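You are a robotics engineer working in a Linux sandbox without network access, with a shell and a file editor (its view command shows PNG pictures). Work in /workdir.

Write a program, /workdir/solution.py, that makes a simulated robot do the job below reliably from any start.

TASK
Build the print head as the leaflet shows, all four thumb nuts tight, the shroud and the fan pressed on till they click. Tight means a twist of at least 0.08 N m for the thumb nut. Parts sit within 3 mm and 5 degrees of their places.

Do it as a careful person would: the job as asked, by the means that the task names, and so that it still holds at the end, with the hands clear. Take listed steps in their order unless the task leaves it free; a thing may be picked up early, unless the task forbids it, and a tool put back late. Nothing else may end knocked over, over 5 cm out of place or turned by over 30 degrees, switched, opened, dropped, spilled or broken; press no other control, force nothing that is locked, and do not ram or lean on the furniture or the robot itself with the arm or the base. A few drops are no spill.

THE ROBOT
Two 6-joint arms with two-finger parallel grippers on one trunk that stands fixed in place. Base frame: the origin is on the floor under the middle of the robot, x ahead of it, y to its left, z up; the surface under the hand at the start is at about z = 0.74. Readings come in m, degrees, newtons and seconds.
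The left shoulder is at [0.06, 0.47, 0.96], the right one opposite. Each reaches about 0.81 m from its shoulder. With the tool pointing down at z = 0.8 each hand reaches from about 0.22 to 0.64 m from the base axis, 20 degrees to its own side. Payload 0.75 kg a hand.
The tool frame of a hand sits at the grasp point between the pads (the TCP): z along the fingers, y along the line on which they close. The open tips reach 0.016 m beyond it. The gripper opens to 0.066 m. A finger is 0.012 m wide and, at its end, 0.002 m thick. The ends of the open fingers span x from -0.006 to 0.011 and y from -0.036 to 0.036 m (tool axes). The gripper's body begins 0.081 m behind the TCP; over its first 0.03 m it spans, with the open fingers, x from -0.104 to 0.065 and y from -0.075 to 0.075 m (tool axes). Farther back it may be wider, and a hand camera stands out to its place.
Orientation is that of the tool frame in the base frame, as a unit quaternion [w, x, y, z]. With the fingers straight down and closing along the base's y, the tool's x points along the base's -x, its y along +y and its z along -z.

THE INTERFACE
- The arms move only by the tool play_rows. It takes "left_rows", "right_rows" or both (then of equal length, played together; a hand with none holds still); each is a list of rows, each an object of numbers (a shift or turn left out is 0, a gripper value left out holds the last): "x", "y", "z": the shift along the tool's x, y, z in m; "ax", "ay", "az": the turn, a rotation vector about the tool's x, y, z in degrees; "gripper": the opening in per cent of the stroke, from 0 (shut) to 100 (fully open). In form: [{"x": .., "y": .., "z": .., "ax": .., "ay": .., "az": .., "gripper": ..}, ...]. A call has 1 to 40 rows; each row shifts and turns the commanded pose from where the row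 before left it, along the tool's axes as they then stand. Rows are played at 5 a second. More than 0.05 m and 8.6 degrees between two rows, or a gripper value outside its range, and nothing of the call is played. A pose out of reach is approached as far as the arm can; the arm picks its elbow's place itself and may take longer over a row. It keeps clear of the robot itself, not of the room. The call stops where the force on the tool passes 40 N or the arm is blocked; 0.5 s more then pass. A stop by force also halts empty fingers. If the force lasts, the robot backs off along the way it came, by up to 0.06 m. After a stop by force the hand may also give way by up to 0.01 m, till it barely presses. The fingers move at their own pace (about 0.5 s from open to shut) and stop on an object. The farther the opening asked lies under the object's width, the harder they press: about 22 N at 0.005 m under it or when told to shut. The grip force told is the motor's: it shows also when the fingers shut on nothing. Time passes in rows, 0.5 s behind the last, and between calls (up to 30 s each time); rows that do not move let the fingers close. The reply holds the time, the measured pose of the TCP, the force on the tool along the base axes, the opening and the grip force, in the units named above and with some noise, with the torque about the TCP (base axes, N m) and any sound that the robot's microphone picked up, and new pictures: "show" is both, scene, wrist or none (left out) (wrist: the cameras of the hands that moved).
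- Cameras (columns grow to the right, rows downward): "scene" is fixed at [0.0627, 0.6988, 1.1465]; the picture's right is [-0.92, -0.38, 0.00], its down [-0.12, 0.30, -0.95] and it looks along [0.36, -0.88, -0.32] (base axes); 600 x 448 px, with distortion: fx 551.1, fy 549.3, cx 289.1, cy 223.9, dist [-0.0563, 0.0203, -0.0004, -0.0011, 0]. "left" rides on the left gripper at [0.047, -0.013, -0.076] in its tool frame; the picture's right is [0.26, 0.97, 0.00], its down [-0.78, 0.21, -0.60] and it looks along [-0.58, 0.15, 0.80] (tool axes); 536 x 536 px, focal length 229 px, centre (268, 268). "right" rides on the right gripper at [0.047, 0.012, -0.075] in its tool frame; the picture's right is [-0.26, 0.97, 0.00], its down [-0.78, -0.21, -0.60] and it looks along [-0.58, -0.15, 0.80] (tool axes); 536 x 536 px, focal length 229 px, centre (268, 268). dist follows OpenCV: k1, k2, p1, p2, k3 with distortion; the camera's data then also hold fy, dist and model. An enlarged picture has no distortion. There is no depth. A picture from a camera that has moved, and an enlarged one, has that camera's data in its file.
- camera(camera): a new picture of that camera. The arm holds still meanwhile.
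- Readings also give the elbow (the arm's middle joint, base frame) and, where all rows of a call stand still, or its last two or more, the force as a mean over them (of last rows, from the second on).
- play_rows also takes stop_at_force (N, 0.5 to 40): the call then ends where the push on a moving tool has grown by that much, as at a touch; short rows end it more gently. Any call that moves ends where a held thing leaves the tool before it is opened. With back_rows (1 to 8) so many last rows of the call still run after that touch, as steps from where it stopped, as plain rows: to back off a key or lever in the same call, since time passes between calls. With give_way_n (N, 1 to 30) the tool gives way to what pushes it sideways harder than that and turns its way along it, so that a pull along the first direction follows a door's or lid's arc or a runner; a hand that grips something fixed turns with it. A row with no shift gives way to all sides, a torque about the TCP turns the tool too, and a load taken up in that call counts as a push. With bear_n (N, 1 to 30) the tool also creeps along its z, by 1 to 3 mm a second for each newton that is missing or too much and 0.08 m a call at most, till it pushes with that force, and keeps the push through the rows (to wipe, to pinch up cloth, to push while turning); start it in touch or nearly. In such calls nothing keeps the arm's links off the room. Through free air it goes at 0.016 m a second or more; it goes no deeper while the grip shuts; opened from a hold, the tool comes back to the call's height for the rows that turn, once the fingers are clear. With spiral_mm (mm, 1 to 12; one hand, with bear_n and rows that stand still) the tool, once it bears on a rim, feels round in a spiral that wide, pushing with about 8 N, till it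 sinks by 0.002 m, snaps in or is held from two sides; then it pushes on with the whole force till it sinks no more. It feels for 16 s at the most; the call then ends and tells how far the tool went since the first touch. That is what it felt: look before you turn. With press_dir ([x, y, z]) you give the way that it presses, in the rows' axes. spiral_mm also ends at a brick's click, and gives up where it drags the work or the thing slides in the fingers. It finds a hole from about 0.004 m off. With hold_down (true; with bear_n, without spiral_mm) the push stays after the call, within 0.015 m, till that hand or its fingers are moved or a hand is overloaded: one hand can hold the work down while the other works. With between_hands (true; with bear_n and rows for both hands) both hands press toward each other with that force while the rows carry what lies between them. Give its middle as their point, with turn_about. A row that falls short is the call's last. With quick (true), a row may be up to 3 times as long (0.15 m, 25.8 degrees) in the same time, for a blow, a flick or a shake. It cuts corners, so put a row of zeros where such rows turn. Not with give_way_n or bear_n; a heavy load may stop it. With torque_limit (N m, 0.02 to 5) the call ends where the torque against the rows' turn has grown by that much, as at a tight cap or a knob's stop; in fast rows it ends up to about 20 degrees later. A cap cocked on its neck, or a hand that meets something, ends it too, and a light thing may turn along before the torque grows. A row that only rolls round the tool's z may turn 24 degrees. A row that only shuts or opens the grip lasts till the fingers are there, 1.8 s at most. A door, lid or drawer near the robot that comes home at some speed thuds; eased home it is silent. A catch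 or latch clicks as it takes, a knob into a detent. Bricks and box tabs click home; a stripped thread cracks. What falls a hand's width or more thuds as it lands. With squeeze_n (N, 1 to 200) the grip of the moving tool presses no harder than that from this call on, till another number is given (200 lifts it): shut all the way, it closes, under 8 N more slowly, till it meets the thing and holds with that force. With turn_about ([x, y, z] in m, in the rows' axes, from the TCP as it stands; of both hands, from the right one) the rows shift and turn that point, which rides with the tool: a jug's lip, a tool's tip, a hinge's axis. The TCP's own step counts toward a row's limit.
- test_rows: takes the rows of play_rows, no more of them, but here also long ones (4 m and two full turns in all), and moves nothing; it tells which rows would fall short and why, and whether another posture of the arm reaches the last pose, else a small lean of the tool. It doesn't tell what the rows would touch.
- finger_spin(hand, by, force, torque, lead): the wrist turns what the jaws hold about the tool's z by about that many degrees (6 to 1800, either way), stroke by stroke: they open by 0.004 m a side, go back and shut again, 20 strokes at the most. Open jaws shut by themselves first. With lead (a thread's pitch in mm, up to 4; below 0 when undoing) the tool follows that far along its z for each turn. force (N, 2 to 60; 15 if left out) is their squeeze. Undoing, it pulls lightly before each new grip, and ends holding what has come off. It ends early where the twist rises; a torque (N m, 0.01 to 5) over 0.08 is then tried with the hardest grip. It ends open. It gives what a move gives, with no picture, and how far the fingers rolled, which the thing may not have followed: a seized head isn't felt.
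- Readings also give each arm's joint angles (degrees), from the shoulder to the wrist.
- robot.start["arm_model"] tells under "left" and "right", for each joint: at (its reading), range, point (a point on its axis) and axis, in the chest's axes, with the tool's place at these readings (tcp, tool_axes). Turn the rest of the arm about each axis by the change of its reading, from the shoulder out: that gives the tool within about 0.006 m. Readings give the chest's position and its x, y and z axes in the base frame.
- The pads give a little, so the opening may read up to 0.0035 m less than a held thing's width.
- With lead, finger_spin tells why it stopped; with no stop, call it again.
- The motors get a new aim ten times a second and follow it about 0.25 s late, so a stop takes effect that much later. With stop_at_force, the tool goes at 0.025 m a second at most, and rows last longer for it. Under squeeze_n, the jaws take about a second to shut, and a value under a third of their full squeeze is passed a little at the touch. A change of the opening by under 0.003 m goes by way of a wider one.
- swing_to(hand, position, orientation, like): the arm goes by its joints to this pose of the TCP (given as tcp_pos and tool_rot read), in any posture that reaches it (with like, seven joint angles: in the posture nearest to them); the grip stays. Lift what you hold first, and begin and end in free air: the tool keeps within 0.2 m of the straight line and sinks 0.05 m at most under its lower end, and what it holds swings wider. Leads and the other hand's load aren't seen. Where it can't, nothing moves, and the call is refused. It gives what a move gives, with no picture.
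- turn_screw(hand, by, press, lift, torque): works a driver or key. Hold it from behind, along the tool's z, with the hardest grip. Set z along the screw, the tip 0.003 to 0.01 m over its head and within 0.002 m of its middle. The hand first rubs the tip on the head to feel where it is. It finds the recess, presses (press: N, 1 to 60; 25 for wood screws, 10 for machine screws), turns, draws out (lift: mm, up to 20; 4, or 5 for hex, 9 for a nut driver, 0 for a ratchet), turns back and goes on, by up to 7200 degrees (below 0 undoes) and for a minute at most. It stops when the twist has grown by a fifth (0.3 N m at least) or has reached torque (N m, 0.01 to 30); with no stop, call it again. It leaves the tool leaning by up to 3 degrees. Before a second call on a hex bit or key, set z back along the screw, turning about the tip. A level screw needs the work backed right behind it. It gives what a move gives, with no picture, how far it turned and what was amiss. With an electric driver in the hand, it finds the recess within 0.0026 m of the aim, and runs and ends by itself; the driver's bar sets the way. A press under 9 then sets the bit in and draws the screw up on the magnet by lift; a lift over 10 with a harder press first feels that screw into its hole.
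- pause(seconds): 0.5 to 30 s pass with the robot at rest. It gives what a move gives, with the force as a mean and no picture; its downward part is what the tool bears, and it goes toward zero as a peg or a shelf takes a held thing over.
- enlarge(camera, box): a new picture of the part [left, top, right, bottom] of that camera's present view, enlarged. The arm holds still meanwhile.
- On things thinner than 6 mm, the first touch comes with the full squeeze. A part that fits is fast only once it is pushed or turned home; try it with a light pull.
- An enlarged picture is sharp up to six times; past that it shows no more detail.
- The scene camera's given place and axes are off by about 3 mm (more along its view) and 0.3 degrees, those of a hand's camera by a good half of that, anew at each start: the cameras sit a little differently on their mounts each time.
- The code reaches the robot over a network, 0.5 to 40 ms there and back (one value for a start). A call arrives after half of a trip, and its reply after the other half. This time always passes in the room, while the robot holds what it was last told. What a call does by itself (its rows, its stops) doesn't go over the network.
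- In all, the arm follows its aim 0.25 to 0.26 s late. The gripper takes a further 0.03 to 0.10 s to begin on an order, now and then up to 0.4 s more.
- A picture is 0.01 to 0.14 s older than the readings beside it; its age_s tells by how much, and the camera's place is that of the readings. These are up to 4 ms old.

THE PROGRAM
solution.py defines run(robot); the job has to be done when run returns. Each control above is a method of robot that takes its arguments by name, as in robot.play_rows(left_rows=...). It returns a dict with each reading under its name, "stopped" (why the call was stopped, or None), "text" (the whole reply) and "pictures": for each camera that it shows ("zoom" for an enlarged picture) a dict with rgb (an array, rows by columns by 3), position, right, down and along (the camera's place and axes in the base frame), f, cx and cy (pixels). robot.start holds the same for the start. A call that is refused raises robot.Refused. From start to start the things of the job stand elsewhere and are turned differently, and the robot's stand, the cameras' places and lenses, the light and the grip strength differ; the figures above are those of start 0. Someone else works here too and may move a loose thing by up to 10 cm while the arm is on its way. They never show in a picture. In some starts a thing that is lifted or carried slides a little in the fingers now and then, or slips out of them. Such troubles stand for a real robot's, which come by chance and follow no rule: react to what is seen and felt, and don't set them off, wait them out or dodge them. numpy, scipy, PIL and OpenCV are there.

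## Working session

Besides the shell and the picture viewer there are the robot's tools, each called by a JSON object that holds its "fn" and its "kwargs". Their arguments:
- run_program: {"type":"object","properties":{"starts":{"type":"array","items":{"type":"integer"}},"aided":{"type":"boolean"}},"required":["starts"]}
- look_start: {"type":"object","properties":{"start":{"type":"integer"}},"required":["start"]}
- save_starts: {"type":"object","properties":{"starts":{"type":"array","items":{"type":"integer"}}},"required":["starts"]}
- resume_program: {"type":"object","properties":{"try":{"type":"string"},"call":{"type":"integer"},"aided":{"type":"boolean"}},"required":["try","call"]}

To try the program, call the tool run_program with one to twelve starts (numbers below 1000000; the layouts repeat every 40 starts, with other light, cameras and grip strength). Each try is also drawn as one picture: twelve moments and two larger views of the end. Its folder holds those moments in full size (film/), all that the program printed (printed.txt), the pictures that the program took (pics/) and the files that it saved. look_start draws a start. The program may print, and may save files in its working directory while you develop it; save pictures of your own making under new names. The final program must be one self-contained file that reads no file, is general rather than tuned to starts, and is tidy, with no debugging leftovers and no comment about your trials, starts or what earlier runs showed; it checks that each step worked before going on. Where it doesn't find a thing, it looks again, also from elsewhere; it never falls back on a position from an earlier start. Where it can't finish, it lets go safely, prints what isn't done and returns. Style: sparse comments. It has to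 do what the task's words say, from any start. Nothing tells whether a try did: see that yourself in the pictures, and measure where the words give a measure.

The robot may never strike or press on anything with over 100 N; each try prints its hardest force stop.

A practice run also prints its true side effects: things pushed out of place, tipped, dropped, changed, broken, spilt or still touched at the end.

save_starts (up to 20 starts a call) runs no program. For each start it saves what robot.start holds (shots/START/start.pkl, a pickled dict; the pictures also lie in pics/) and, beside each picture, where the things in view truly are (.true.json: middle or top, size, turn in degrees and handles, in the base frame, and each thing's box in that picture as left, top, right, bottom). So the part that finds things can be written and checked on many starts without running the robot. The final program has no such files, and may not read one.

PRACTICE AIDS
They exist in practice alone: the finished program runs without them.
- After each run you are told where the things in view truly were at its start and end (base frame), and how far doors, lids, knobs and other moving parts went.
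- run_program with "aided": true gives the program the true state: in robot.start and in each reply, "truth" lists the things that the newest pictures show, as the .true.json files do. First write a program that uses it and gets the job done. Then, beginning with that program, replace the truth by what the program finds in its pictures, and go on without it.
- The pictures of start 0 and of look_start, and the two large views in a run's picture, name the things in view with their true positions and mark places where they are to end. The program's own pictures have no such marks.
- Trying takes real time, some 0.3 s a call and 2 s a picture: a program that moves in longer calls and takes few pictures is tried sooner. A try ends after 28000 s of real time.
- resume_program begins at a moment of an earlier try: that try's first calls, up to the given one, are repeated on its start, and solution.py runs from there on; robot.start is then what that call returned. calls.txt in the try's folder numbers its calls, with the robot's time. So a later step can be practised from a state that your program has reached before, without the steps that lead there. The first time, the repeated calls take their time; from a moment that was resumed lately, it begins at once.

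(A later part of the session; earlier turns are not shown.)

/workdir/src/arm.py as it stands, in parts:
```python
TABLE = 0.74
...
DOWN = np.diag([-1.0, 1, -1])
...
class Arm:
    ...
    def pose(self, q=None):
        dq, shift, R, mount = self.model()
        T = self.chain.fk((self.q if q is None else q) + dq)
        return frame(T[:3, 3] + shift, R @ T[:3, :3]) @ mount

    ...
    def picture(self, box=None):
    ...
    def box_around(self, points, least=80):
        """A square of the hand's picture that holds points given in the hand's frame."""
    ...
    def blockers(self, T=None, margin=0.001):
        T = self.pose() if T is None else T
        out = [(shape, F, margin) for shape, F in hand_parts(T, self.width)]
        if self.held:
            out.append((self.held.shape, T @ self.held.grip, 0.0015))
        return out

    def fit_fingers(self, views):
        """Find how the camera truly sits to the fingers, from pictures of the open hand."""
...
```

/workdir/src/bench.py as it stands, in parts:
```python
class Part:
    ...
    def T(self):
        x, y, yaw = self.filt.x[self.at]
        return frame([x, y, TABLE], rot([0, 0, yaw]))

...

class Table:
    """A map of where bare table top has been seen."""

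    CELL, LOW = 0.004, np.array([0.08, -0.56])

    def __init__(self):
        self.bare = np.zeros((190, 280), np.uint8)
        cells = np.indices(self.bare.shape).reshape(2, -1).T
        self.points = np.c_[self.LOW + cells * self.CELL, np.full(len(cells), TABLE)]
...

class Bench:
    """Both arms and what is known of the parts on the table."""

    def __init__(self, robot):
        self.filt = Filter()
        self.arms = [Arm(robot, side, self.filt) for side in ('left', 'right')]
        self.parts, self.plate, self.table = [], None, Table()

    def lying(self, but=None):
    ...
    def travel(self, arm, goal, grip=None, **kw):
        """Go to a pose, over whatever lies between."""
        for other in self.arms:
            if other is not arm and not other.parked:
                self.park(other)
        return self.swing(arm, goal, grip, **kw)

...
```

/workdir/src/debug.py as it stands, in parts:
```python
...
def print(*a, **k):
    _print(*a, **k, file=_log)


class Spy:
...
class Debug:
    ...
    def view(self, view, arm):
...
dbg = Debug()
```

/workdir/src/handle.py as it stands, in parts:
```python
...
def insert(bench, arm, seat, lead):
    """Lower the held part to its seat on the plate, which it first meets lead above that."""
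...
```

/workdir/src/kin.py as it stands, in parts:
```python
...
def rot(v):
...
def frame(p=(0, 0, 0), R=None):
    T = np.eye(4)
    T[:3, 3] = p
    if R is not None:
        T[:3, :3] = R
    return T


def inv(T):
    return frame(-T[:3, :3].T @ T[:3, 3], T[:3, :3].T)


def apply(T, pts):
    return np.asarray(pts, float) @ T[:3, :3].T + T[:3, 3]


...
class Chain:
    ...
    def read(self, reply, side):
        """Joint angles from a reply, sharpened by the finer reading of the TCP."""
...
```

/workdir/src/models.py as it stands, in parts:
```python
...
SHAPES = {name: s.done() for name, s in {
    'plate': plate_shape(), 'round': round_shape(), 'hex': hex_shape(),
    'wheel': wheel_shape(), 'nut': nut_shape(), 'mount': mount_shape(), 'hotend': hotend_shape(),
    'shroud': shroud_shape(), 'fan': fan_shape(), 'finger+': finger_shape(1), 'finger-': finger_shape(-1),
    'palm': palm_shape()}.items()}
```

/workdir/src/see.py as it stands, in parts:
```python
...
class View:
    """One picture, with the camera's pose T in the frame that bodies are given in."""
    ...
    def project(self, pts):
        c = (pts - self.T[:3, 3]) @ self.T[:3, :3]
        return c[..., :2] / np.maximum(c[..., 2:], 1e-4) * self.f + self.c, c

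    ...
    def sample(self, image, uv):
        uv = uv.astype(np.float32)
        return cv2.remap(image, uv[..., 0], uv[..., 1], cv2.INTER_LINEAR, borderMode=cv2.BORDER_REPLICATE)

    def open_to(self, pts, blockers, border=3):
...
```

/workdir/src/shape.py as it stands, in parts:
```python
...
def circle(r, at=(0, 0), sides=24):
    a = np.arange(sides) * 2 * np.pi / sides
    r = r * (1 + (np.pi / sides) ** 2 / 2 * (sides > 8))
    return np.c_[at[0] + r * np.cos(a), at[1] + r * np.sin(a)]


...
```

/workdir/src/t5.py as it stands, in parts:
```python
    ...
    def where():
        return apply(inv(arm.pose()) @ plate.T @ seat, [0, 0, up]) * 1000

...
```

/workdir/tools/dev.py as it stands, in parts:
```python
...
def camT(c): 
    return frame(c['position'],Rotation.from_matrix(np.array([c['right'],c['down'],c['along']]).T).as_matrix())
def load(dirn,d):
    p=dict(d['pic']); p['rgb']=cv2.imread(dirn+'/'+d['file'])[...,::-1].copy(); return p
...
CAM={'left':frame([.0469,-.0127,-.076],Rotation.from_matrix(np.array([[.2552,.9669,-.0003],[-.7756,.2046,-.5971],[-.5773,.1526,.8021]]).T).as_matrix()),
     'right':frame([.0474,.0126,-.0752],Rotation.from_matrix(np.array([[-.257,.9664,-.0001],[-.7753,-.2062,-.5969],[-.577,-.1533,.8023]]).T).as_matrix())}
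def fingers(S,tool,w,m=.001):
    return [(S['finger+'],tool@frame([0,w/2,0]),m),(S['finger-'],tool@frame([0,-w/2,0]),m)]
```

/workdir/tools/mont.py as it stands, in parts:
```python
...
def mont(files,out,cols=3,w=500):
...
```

```bash
cd /workdir; cat runs/028_start0/log.txt | grep -v -E 'settle|STOP|pic |grip 0' | cut -c1-200
```

```text
  TEXT 1 taken []
== nut [ 0.36 -0.22] right cost 1.9 tilt 0 plan 0.3 s
    TRUE nut [0.362, -0.222, 0.745] yaw 172.0 tilt 0 [0.74, 0.75] mine [ 362.5 -221.5  740. ]
    closed 0.0184 [-0.32  0.17  0.68  0.17  0.11 -0.08]
  TEXT 12 4.87 times; it has an f, cx and cy of its own ['4.87 times; it has an f, cx and cy of its own']
    in [ 0.57  0.49 -4.2   0.36 -0.61  0.13] press 5.4 [-0.3  0.   8.2]
    turned [  0.32   1.11  -2.78   0.28  -0.44 -34.3 ] press 8.4 [ 2.1  2.1 11.5]
     T [([0.283, -0.017, 0.76], -87.0, 0), ([0.315, -0.055, 0.783], 26.0, 0)]
    where [ 0.31 -0.23 18.54] 0.0255 yaw -86.7
  stroke turns 1.84 twist -0.025 press 3.6 1.3 w 0.018 z 799.7 clock 462.8
     T [([0.283, -0.017, 0.76], -88.0, 0), ([0.314, -0.056, 0.782], 51.0, 0)]
    where [-0.25  0.08 23.4 ] 0.0262 yaw -87.9
  stroke turns 2.77 twist 0.050 press 4.9 2.9 w 0.0184 z 795.6 clock 475.2
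     T [([0.283, -0.017, 0.76], -88.0, 0), ([0.314, -0.056, 0.781], 76.0, 0)]
    where [ 0.04 -1.19 20.44] 0.0265 yaw -87.8
  stroke turns 3.70 twist 0.028 press 4.9 3.8 w 0.0184 z 796.1 clock 485.3
     T [([0.284, -0.018, 0.76], -89.0, 0), ([0.315, -0.058, 0.781], 101.0, 0)]
    where [ 0.61  0.06 20.23] 0.0262 yaw -88.3
  stroke turns 4.63 twist 0.042 press 2.1 3.7 w 0.0184 z 794.7 clock 495.3
CALL 53
     T [([0.284, -0.019, 0.76], -89.0, 0), ([0.315, -0.058, 0.78], 127.0, 0)]
    where [ 0.81  0.04 34.57] 0.0133 yaw -89.0
    on top [-0.35  0.61 25.74] 0.4832503761236125
    press 6.3 [0.2 0.1 9.2]
     T [([0.285, -0.018, 0.76], -89.0, 0), ([0.315, -0.058, 0.779], -172.0, 0)]
    where [-0.15  1.08 25.33] 0.0136 yaw -89.3
     T [([0.285, -0.018, 0.76], -89.0, 0), ([0.315, -0.058, 0.779], -173.0, 0)]
    where [-3.15  0.18 36.9 ] 0.0133 yaw -89.4
    on top [-2.04  0.33 26.15] 0.5331737929320118
    press 3.9 [-0.4 -0.9  6.7]
     T [([0.286, -0.016, 0.76], -89.0, 0), ([0.316, -0.056, 0.779], 0.0, 0)]
    where [-3.14  1.15 25.45] 0.0126 yaw -89.1
     T [([0.286, -0.016, 0.76], -89.0, 0), ([0.316, -0.055, 0.779], 0.0, 0)]
    where [ 0.18 -6.17 38.98] 0.0116 yaw -89.3
    bear 20 press 20.8 [ 1.4  1.4 23.8]
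    on [ 2.79  0.52 25.72]
  TEXT 88 stopped in row 6 (right hand): the torque grew by the amount asked; the commanded pose is now the measured one ['stopped in row 6 (right hand)']
  TRIAL f 20 0.003 press 20.8 limit 0.1 FIRED rolled 9.5 twist -0.030 [0.8 1.2 0.9]
     T [([0.286, -0.015, 0.76], -90.0, 0), ([0.316, -0.055, 0.779], -11.0, 0)]
    where [ 2.26  0.33 25.6 ] 0.0116 yaw -89.4
     T [([0.286, -0.015, 0.76], -90.0, 0), ([0.316, -0.055, 0.779], -11.0, 0)]
    where [-0.92 -2.62 33.7 ] 0.0116 yaw -89.5
    bear 20 press 19.6 [ 3.1  2.3 22.7]
    on [ 2.97 -0.45 25.34]
  TRIAL f 20 0.003 press 19.6 limit 0.12 free rolled 23.4 twist 0.115 [-0.4 -4.4 23.1]
     T [([0.287, -0.015, 0.76], -90.0, 0), ([0.317, -0.055, 0.779], -11.0, 0)]
    where [ 4.31 -0.44 25.5 ] 0.0126 yaw -89.9
     T [([0.287, -0.015, 0.76], -90.0, 0), ([0.317, -0.055, 0.779], -11.0, 0)]
    where [-0.48 -6.23 36.96] 0.0116 yaw -89.5
    bear 26 press 24.4 [ 2.1  1.6 27.4]
    on [ 1.93 -1.91 25.6 ]
  TRIAL f 26 0.003 press 24.4 limit 0.12 FIRED rolled 10.2 twist 0.003 [-0.5 -0.2  3.7]
     T [([0.287, -0.015, 0.76], -90.0, 0), ([0.316, -0.055, 0.779], -12.0, 0)]
    where [ 2.3  -1.46 25.62] 0.0122 yaw -90.0
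     T [([0.287, -0.015, 0.76], -90.0, 0), ([0.317, -0.055, 0.779], -12.0, 0)]
    where [-1.32 -1.22 35.99] 0.0116 yaw -89.9
    bear 26 press 24.2 [-1.6 -1.9 26.9]
    on [ 3.46 -0.43 25.63]
  TRIAL f 26 0.003 press 24.2 limit 0.15 free rolled 23.3 twist 0.178 [-3.1 -7.8 27.8]
     T [([0.288, -0.013, 0.76], -91.0, 0), ([0.317, -0.054, 0.779], -13.0, 0)]
    where [ 5.3  -0.7  25.41] 0.0129 yaw -91.2
     T [([0.288, -0.013, 0.76], -91.0, 0), ([0.317, -0.054, 0.779], -13.0, 0)]
    where [ 0.6  -5.12 35.19] 0.0116 yaw -90.9
    bear 26 press 25.3 [ 2.6  1.9 28.4]
    on [-0.58 -2.76 25.7 ]
  TRIAL f 26 0.0 press 25.3 limit 0.12 FIRED rolled 6.7 twist -0.013 [-0.1 -0.2  1.9]
     T [([0.288, -0.013, 0.76], -91.0, 0), ([0.317, -0.054, 0.779], -13.0, 0)]
    where [-0.65 -2.12 25.65] 0.0122 yaw -91.3
     T [([0.288, -0.013, 0.76], -91.0, 0), ([0.317, -0.054, 0.779], -13.0, 0)]
    where [-0.61 -4.24 35.92] 0.0116 yaw -91.2
    bear 26 press 25.8 [ 1.4  2.4 28.9]
    on [ 3.92 -2.66 25.7 ]
  TRIAL f 26 0.003 press 25.8 limit 0.18 free rolled 23.0 twist 0.205 [-3.1 -8.2 26.8]
     T [([0.289, -0.012, 0.76], -92.0, 0), ([0.317, -0.053, 0.779], -14.0, 0)]
    where [ 5.11 -2.64 25.57] 0.0126 yaw -92.1
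     T [([0.289, -0.012, 0.76], -92.0, 0), ([0.317, -0.053, 0.779], -14.0, 0)]
== hotend [0.37 0.1 ] left cost 2.7 tilt 0 plan 0.1 s
    TRUE hotend [0.368, 0.1, 0.751] yaw -56.0 tilt 0 [0.74, 0.762] mine [368.8  99.7 740. ]
    closed 0.0211 [ 1.17 -0.73  1.76 -0.09 -0.11 -0.28]
  TEXT 160 3.17 times; it has an f, cx and cy of its own ['3.17 times; it has an f, cx and cy of its own']
    TRUE hotend [0.291, -0.012, 0.798] yaw -92.0 tilt 1 [0.786, 0.809] mine [291.  -12.1 786.9]
    TRUE plate [0.289, -0.012, 0.76] yaw -92.0 tilt 0 [0.74, 0.78] mine [287.9 -12.2 740. ]
    in [-0.5   0.97  6.51  0.26 -0.01 -0.01] press 0.1 [ 0.71 -1.96  3.03]
    home [-0.16  1.04 -0.22  0.2  -0.07 -0.  ] press 2.7 [0.18 0.6  5.49]
  TEXT 168 3.15 times; it has an f, cx and cy of its own ['3.15 times; it has an f, cx and cy of its own']
    seated [-0.14 -0.12  0.25  0.25 -0.37  0.18]
    TRUE hotend [0.291, -0.013, 0.784] yaw -92.0 tilt 0 [0.773, 0.795] mine [291.1 -13.  773.3]
    TRUE plate [0.289, -0.013, 0.76] yaw -92.0 tilt 0 [0.74, 0.78] mine [288.1 -12.9 740. ]
== shroud [ 0.5  -0.19] right cost 1.3 tilt 0 plan 0.0 s
    TRUE shroud [0.499, -0.192, 0.755] yaw 91.0 tilt 0 [0.74, 0.771] mine [ 499.6 -192.3  740. ]
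    closed 0.0449 [ 0.06  0.04  0.66 -0.04 -0.21  0.11]
  TEXT 182 3.25 times; it has an f, cx and cy of its own ['3.25 times; it has an f, cx and cy of its own']
    TRUE shroud [0.289, -0.014, 0.801] yaw 88.0 tilt 1 [0.785, 0.817] mine [288.4 -13.2 785.5]
    TRUE plate [0.289, -0.013, 0.76] yaw -92.0 tilt 0 [0.74, 0.78] mine [288.2 -12.9 740. ]
    in [-1.28 -2.13  4.98 -0.41  0.24  0.12] press 0.3 [-1.13 -1.65  2.9 ]
    home [ 0.12 -0.81 -0.77 -0.33 -0.08 -0.31] press 0.4 [0.75 1.89 3.4 ]
    seated [-0.51 -0.02  0.89  0.32  0.03  0.29]
    TRUE shroud [0.289, -0.012, 0.79] yaw 88.0 tilt 0 [0.774, 0.805] mine [288.8 -12.1 773.3]
    TRUE plate [0.29, -0.012, 0.76] yaw -92.0 tilt 0 [0.74, 0.78] mine [288.8 -12.1 740. ]
  TEXT 198 heard: snap ['heard']
    bear 8 press 6.9 [-1.  -1.4  9.5]
    bear 8 None [-0.12 -0.19  1.23  0.13 -0.06  0.15] press 6.9 [-1.  -1.4  9.5] 652.2
    bear 14 press 12.9 [ 2.1  1.1 15.9]
    bear 14 None [-0.12 -0.11  1.23  0.14 -0.07  0.15] press 12.9 [ 2.1  1.1 15.9] 652.9
    bear 20 press 20.4 [ 3.9  5.5 23.9]
    bear 20 None [-0.2  -0.03  1.16  0.12 -0.03  0.25] press 20.4 [ 3.9  5.5 23.9] 654.3
    bear 26 press 24.9 [-0.8 -1.3 27.6]
    bear 26 None [-0.24  0.03  1.15  0.03 -0.22  0.21] press 24.9 [-0.8 -1.3 27.6] 655.7
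    bear 32 press 32.7 [ 0.8 -0.7 35.5]
    bear 32 None [-0.32  0.08  1.3   0.03 -0.27  0.24] press 32.7 [ 0.8 -0.7 35.5] 657.1
    TRUE shroud [0.289, -0.012, 0.789] yaw 88.0 tilt 0 [0.773, 0.804] mine [288.6 -12.1 773.3]
    TRUE plate [0.29, -0.012, 0.76] yaw -92.0 tilt 0 [0.74, 0.78] mine [288.6 -12.1 740. ]
== fan [ 0.34 -0.15] right cost 1.7 tilt 0 plan 0.1 s
    TRUE fan [0.338, -0.149, 0.745] yaw 70.0 tilt 0 [0.74, 0.75] mine [ 337.3 -148.8  740. ]
    closed 0.0391 [-0.38  0.17  0.4   0.08  0.39  0.01]
  TEXT 219 3.94 times; it has an f, cx and cy of its own ['3.94 times; it has an f, cx and cy of its own']
    TRUE fan [0.289, -0.012, 0.81] yaw 88.0 tilt 0 [0.805, 0.815] mine [288.  -12.7 804.8]
    TRUE plate [0.29, -0.012, 0.76] yaw -92.0 tilt 0 [0.74, 0.78] mine [288.8 -12.3 740. ]
    in [ 0.22 -0.21  5.22 -0.17  0.01 -0.14] press 6.0 [-4.06 -8.8   7.75]
  TEXT 232 3.91 times; it has an f, cx and cy of its own ['3.91 times; it has an f, cx and cy of its own']
    seated [-0.05  0.01  0.02  0.12 -0.03  0.15]
    TRUE fan [0.289, -0.012, 0.804] yaw 88.0 tilt 0 [0.799, 0.809] mine [288.6 -12.1 799.3]
    TRUE plate [0.29, -0.012, 0.76] yaw -92.0 tilt 0 [0.74, 0.78] mine [288.6 -12.1 740. ]
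    bear 8 press 8.2 [ 0.9  1.4 11.2]
    bear 8 None [ 0.08 -0.35  0.85 -0.4   0.06  0.02] press 8.2 [ 0.9  1.4 11.2] 690.7
    bear 14 press 14.5 [ 3.7  7.2 18.3]
    bear 14 None [-0.01 -0.35  0.85 -0.4   0.06  0.02] press 14.5 [ 3.7  7.2 18.3] 692.1
    bear 20 press 18.6 [ 1.1  2.8 21.8]
    bear 20 None [-0.01 -0.27  0.85 -0.39  0.06  0.03] press 18.6 [ 1.1  2.8 21.8] 693.5
    bear 26 press 25.6 [ 4.6  8.  29.5]
    bear 26 None [-0.15 -0.26  0.88 -0.36 -0.03  0.13] press 25.6 [ 4.6  8.  29.5] 695.7
    bear 32 press 33.8 [ 1.3  3.9 37.1]
    bear 32 None [-0.12 -0.16  0.84 -0.41 -0.25  0.3 ] press 33.8 [ 1.3  3.9 37.1] 697.8
    TRUE fan [0.289, -0.012, 0.804] yaw 88.0 tilt 0 [0.799, 0.809] mine [288.6 -12.  799.3]
    TRUE plate [0.29, -0.012, 0.76] yaw -92.0 tilt 0 [0.74, 0.78] mine [288.6 -12.  740. ]
```

```bash
cd /workdir; ls runs/020_start1 runs/022_start7 | head -40; cat tools/mont.py; python3 - <<'EOF'
import sys; sys.path.insert(0,'tools')
from mont import mont
import cv2
ims=[cv2.imread(f'shots/{s}/pics/000_{c}.png') for s in (1,6,11) for c in ('left','right')]
mont([ims[i] for i in (0,2,4,1,3,5)],'view/a.png',3,536)
EOF
```

```text
runs/020_start1:
calls.txt
film
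film.png
log.txt
moves.pkl
pics
printed.txt
solution.py

runs/022_start7:
calls.txt
film
film.png
log.txt
moves.pkl
pics
printed.txt
r001.pkl
r001.png
r002.pkl
r002.png
r003.pkl
r003.png
r004.pkl
r004.png
r005.pkl
r005.png
r006.pkl
r006.png
solution.py
table.png
import sys, cv2, numpy as np
def mont(files,out,cols=3,w=500):
    ims=[]
    for f in files:
        im=cv2.imread(f) if isinstance(f,str) else f
        s=w/im.shape[1]; im=cv2.resize(im,(w,int(im.shape[0]*s)),interpolation=cv2.INTER_AREA if s<1 else cv2.INTER_CUBIC)
        if isinstance(f,str): cv2.putText(im,f.split('/')[-1][:-4],(3,14),0,0.45,(0,255,255),1)
        ims.append(im)
    h=max(i.shape[0] for i in ims)
    rows=(len(ims)+cols-1)//cols
    M=np.zeros((rows*h,cols*w,3),np.uint8)
    for k,im in enumerate(ims):
        M[k//cols*h:k//cols*h+im.shape[0],k%cols*w:k%cols*w+w]=im
    cv2.imwrite(out,M)
if __name__=='__main__':
    mont(sys.argv[4:],sys.argv[1],int(sys.argv[2]),int(sys.argv[3]))
```

View /workdir/view/a.png

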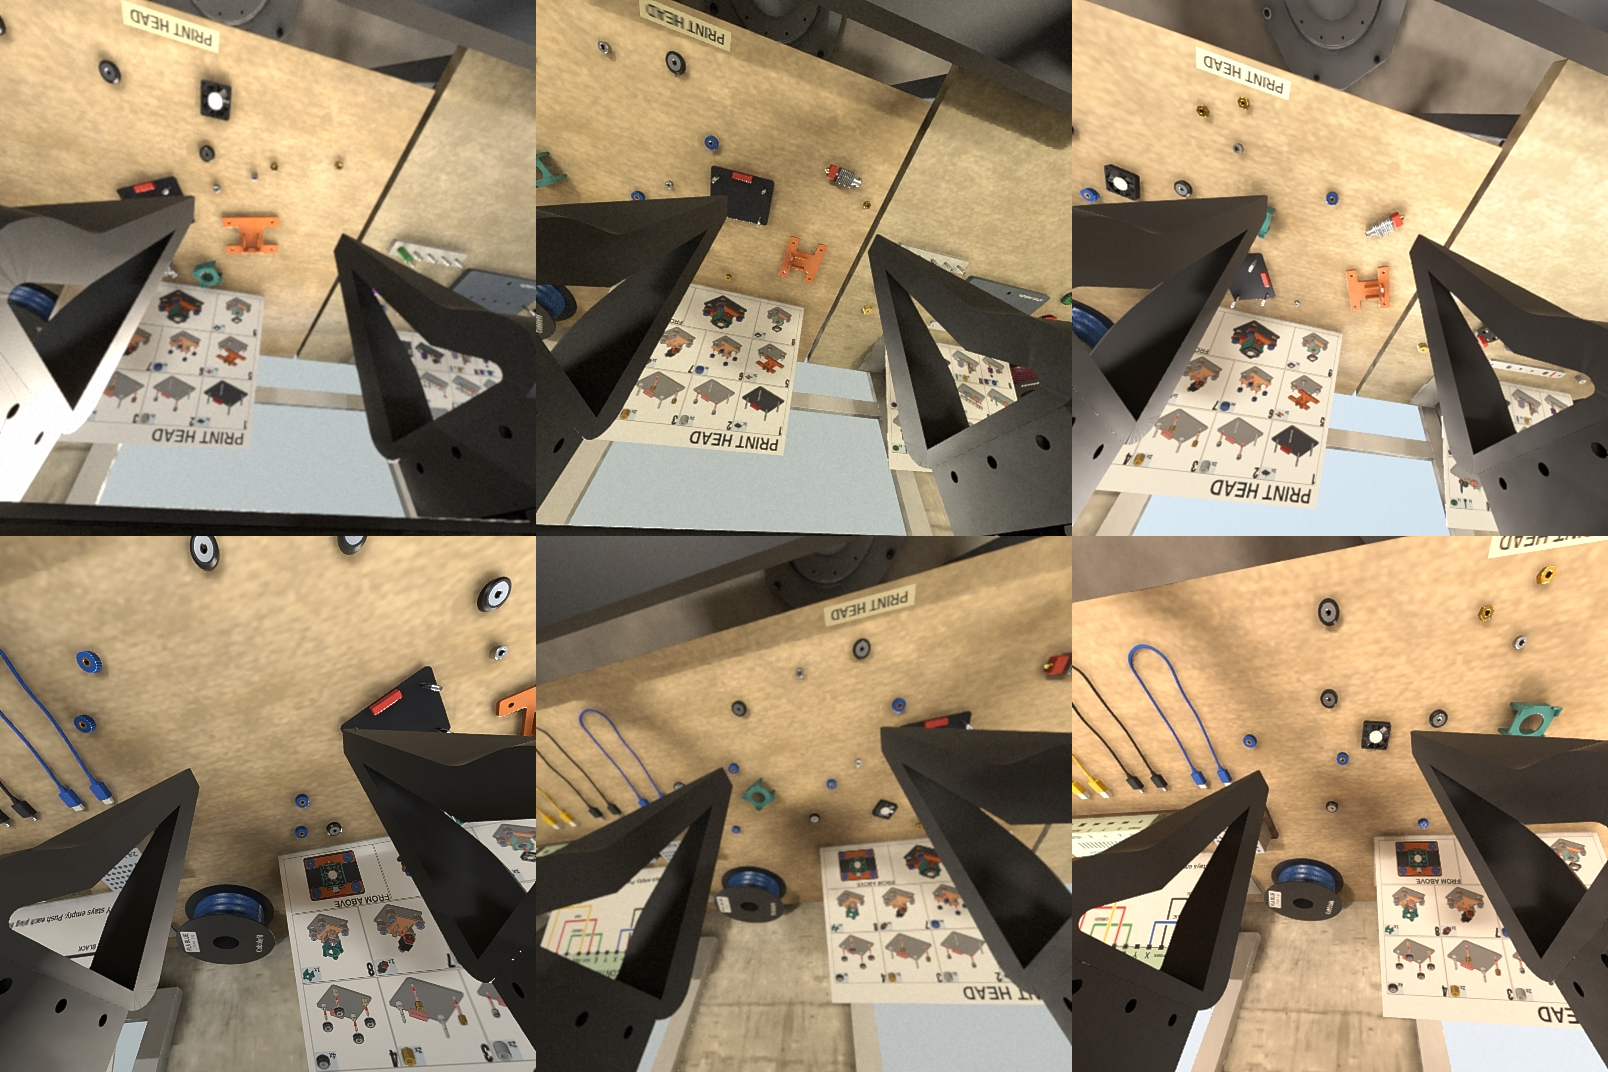

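```bash
cd /workdir; cat > src/find.py <<'EOF'


def foreign(view):
    """Where a picture shows something other than wood, in the shade or not."""
    log = np.log(view.norm + 0.04)
    tone = cv2.transform(log, np.float32([[0.3, 0.5, 0.2], [1, -1, 0], [0, -1, 1]]))
    bare = view.bare.astype(np.float32)
    weight = cv2.GaussianBlur(bare, (0, 0), 9) + 1e-3
    local = cv2.GaussianBlur(tone * bare[..., None], (0, 0), 9) / weight[..., None]
    odd = np.linalg.norm((tone - local) / [0.45, 0.09, 0.13], axis=2) > 1
    mask = (odd | (weight < 0.15)).astype(np.uint8)
    return cv2.morphologyEx(mask, cv2.MORPH_CLOSE, np.ones((3, 3), np.uint8))
EOF
cat > tools/blob1.py <<'EOF'
from dev import *
exec(open('/workdir/src/find.py').read())
ims=[]
for s in map(int,sys.argv[1:]):
    st=pickle.load(open(f'/workdir/shots/{s}/start.pkl','rb'))
    for c in ('left','right'):
        p=st['pictures'][c]; v=View(p,camT(p)); m=foreign(v)
        im=v.rgb[...,::-1].copy(); im[m>0]=im[m>0]*.4+np.array([150,0,150])
        ims.append(im[:330])
mont(ims,'/workdir/view/a.png',3,536)
EOF
cd tools; python3 blob1.py 0 1 2 3 4 6
```

```text
(no output)
```

View /workdir/view/a.png

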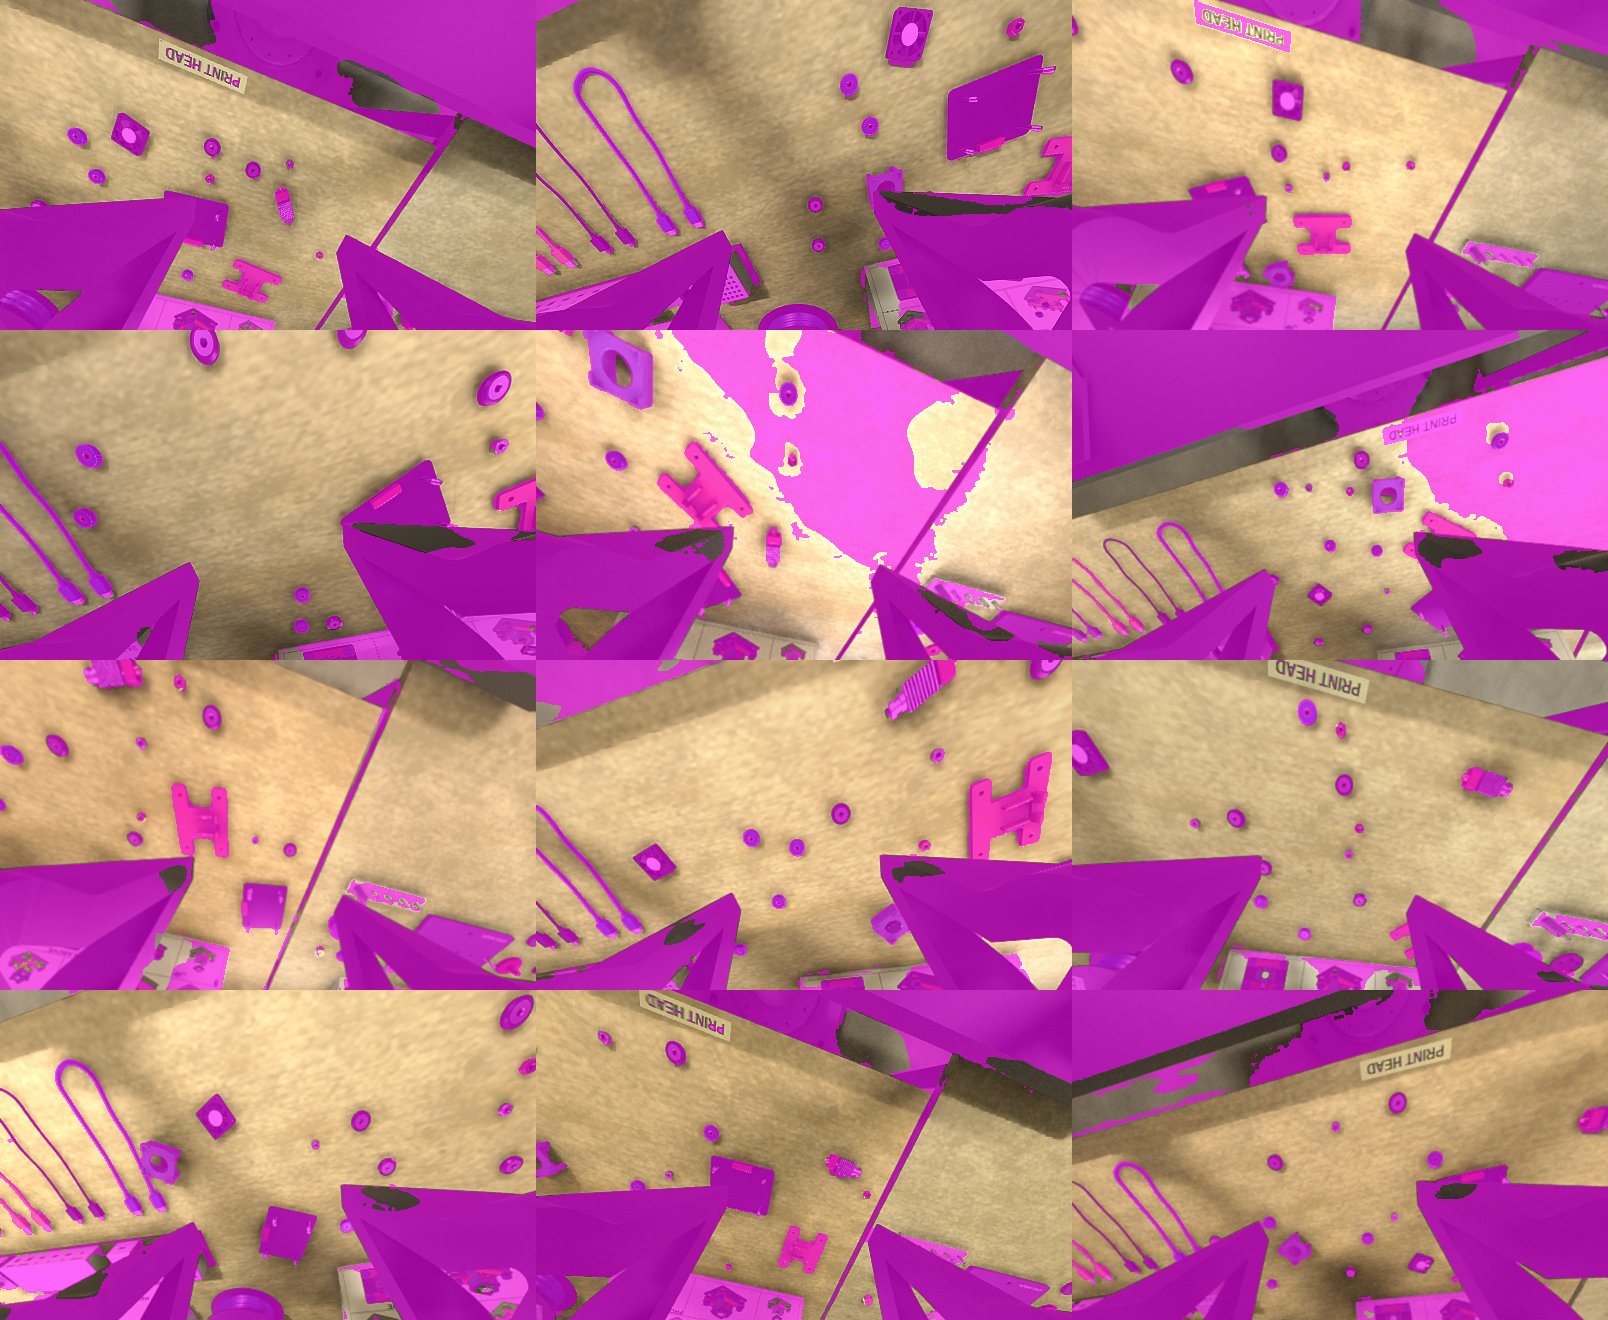

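```bash
cd /workdir; cat > src/find.py <<'EOF'


SIZES = [(0.042, 1.75, ('plate', 'mount')), (0.019, 2.0, ('shroud', 'fan', 'hotend')),
         (0.0095, 1.8, ('wheel', 'nut')), (0.0055, 1.9, ('round', 'hex'))]


def foreign(view):
    """Where a picture shows something other than wood, be that in shade or overexposed."""
    r, g, b = np.moveaxis(view.norm + 0.03, -1, 0)
    g = np.where(view.rgb[..., 1] > 240, np.maximum(g, b), g)
    r = np.where(view.rgb[..., 0] > 240, np.maximum(r, g), r)
    tone = np.log(np.dstack([g, r / g, b / g]))
    bare = ((g > 0.36) & (np.abs(tone[..., 1]) < 0.11) & (np.abs(tone[..., 2]) < 0.16)).astype(np.float32)
    weight = cv2.GaussianBlur(bare, (0, 0), 9) + 1e-3
    local = cv2.GaussianBlur(tone * bare[..., None], (0, 0), 9) / weight[..., None]
    odd = (np.linalg.norm((tone - local) / [0.45, 0.09, 0.13], axis=2) > 1) | (weight < 0.15)
    return cv2.morphologyEx(odd.astype(np.uint8), cv2.MORPH_CLOSE, np.ones((3, 3), np.uint8))


class Table:
    """A map of the table top, seen from above."""

    CELL, LOW = 0.002, np.array([0.1, -0.56])

    def __init__(self):
        self.votes = np.zeros((330, 560), np.float32)
        cells = np.moveaxis(np.indices(self.votes.shape), 0, -1)
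        self.points = np.dstack([self.LOW + cells * self.CELL, np.full(self.votes.shape, TABLE + 0.003)])
        self.depth = None

    def flatten(self, view, blockers):
        """Which cells a picture shows, and which of them aren't bare."""
        coarse = self.points[1::3, 1::3]
        seen = view.open_to(coarse.reshape(-1, 3), blockers).reshape(coarse.shape[:2])
        seen &= np.linalg.norm(coarse - view.T[:3, 3], axis=2) < 1.8 * (view.T[2, 3] - TABLE)
        seen = cv2.resize(seen.astype(np.float32), self.votes.shape[::-1]) > 0.9
        return seen.astype(np.float32), seen * view.sample(foreign(view).astype(np.float32), view.project(self.points)[0])

    def spots(self, view, blockers):
        """Places where something of a part's size stands out, with the kinds of that size; large ones first."""
        seen, odd = self.flatten(view, blockers)
        for radius, wider, kinds in SIZES:
            k = radius / self.CELL
            n = int(k * wider + 2)
            d = np.hypot(*np.mgrid[-n:n + 1, -n:n + 1])
            (inside, a), (around, b) = ([cv2.filter2D(m, -1, (zone / zone.sum()).astype(np.float32)) for m in (odd, seen)]
                                        for zone in (d <= k, np.abs(d - k * wider) < 1.5))
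            score = (inside / (a + 1e-3) - around / (b + 1e-3)) * (a > 0.8) * (b > 0.5)
            while True:
                _, best, _, (j, i) = cv2.minMaxLoc(score)
                if best < 0.38:
                    break
                cv2.circle(score, (j, i), int(1.5 * k) + 1, 0, -1)
                yield self.points[i, j], kinds, best
EOF
cat > src/t7.py <<'EOF'


SURVEY = [(0.30, 0.17, 0.24, -0.2, 0), (0.44, 0.2, 0.22, -0.1, 0), (0.53, 0.2, 0.19, -0.2, 0.2), (0.40, 0.05, 0.15, -1.7, 0), (0.42, 0.27, 0.17, 2.0, 0)]


def run(robot):
    robot = dbg.robot = Spy(robot)
    bench = Bench(robot)
    pickle.dump({k: v for k, v in robot.start.items()}, open('start.pkl', 'wb'))
    for arm in bench.arms:
        for k, (x, y, z, yaw, tilt) in enumerate(SURVEY):
            ok = bench.travel(arm, frame([x, y * arm.sign, TABLE + z], rot([0, 0, yaw * arm.sign]) @ rot([0, -tilt, 0]) @ DOWN))
            if not k:
                view = arm.picture(arm.box_around(np.array([[0, 0.04, 0.016], [0, -0.04, 0.016], [0.02, 0.05, -0.02], [0.02, -0.05, -0.02]])))
                dbg.view(view, arm)
                arm.fit_fingers([view])
            view = arm.picture()
            print('WIDE', arm.side, k, ok)
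            dbg.view(view, arm)
            done = []
            for at, kinds, score in list(bench.table.spots(view, arm.blockers(margin=0.002)))[:40]:
                radius = max(SHAPES[kind].radius for kind in kinds) + 0.008
                if k < 3 and not any(np.linalg.norm(at - p) < 0.006 for p in done) and len(done) < 14:
                    done.append(at)
                    zoom = arm.picture(arm.box_around(apply(inv(arm.pose()), at + radius * np.vstack([np.eye(3), -np.eye(3)])), 80))
                    print('ZOOM', at[:2] * 1000, kinds, '%.2f' % score)
                    dbg.view(zoom, arm)
EOF
python3 - <<'EOF'
p='/workdir/src/bench.py'; s=open(p).read()
i=s.index('class Table:'); j=s.index('class Bench:')
open('/workdir/view/oldtable.py','w').write(s[i:j])
open(p,'w').write(s[:i]+s[j:])
EOF
cat > tools/blob1.py <<'EOF'
from dev import *
import time
exec(open('/workdir/src/find.py').read())
ims=[]; tb=Table()
for s in map(int,sys.argv[1:]):
    st=pickle.load(open(f'/workdir/shots/{s}/start.pkl','rb'))
    for c in ('left','right'):
        p=st['pictures'][c]; v=View(p,camT(p)); m=foreign(v)
        im=v.rgb[...,::-1].copy(); im[m>0]=im[m>0]*.6+np.array([100,0,100])
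        t=time.time()
        for at,kinds,sc in tb.spots(v,fingers(SHAPES,v.T@inv(CAM[c]),.066,.003)):
            uv,cc=v.project(at); r=[x[0] for x in SIZES if x[2]==kinds][0]*v.f/cc[2]
            cv2.circle(im,tuple(int(x) for x in uv),int(r*1.3)+1,(0,255,0) if sc>.55 else (0,255,255),1)
        ims.append(im[:330])
print(time.time()-t)
mont(ims,'/workdir/view/a.png',3,536)
EOF
cd tools; python3 blob1.py 0 1 2 3 4 6
```

```text
0.15367603302001953
```

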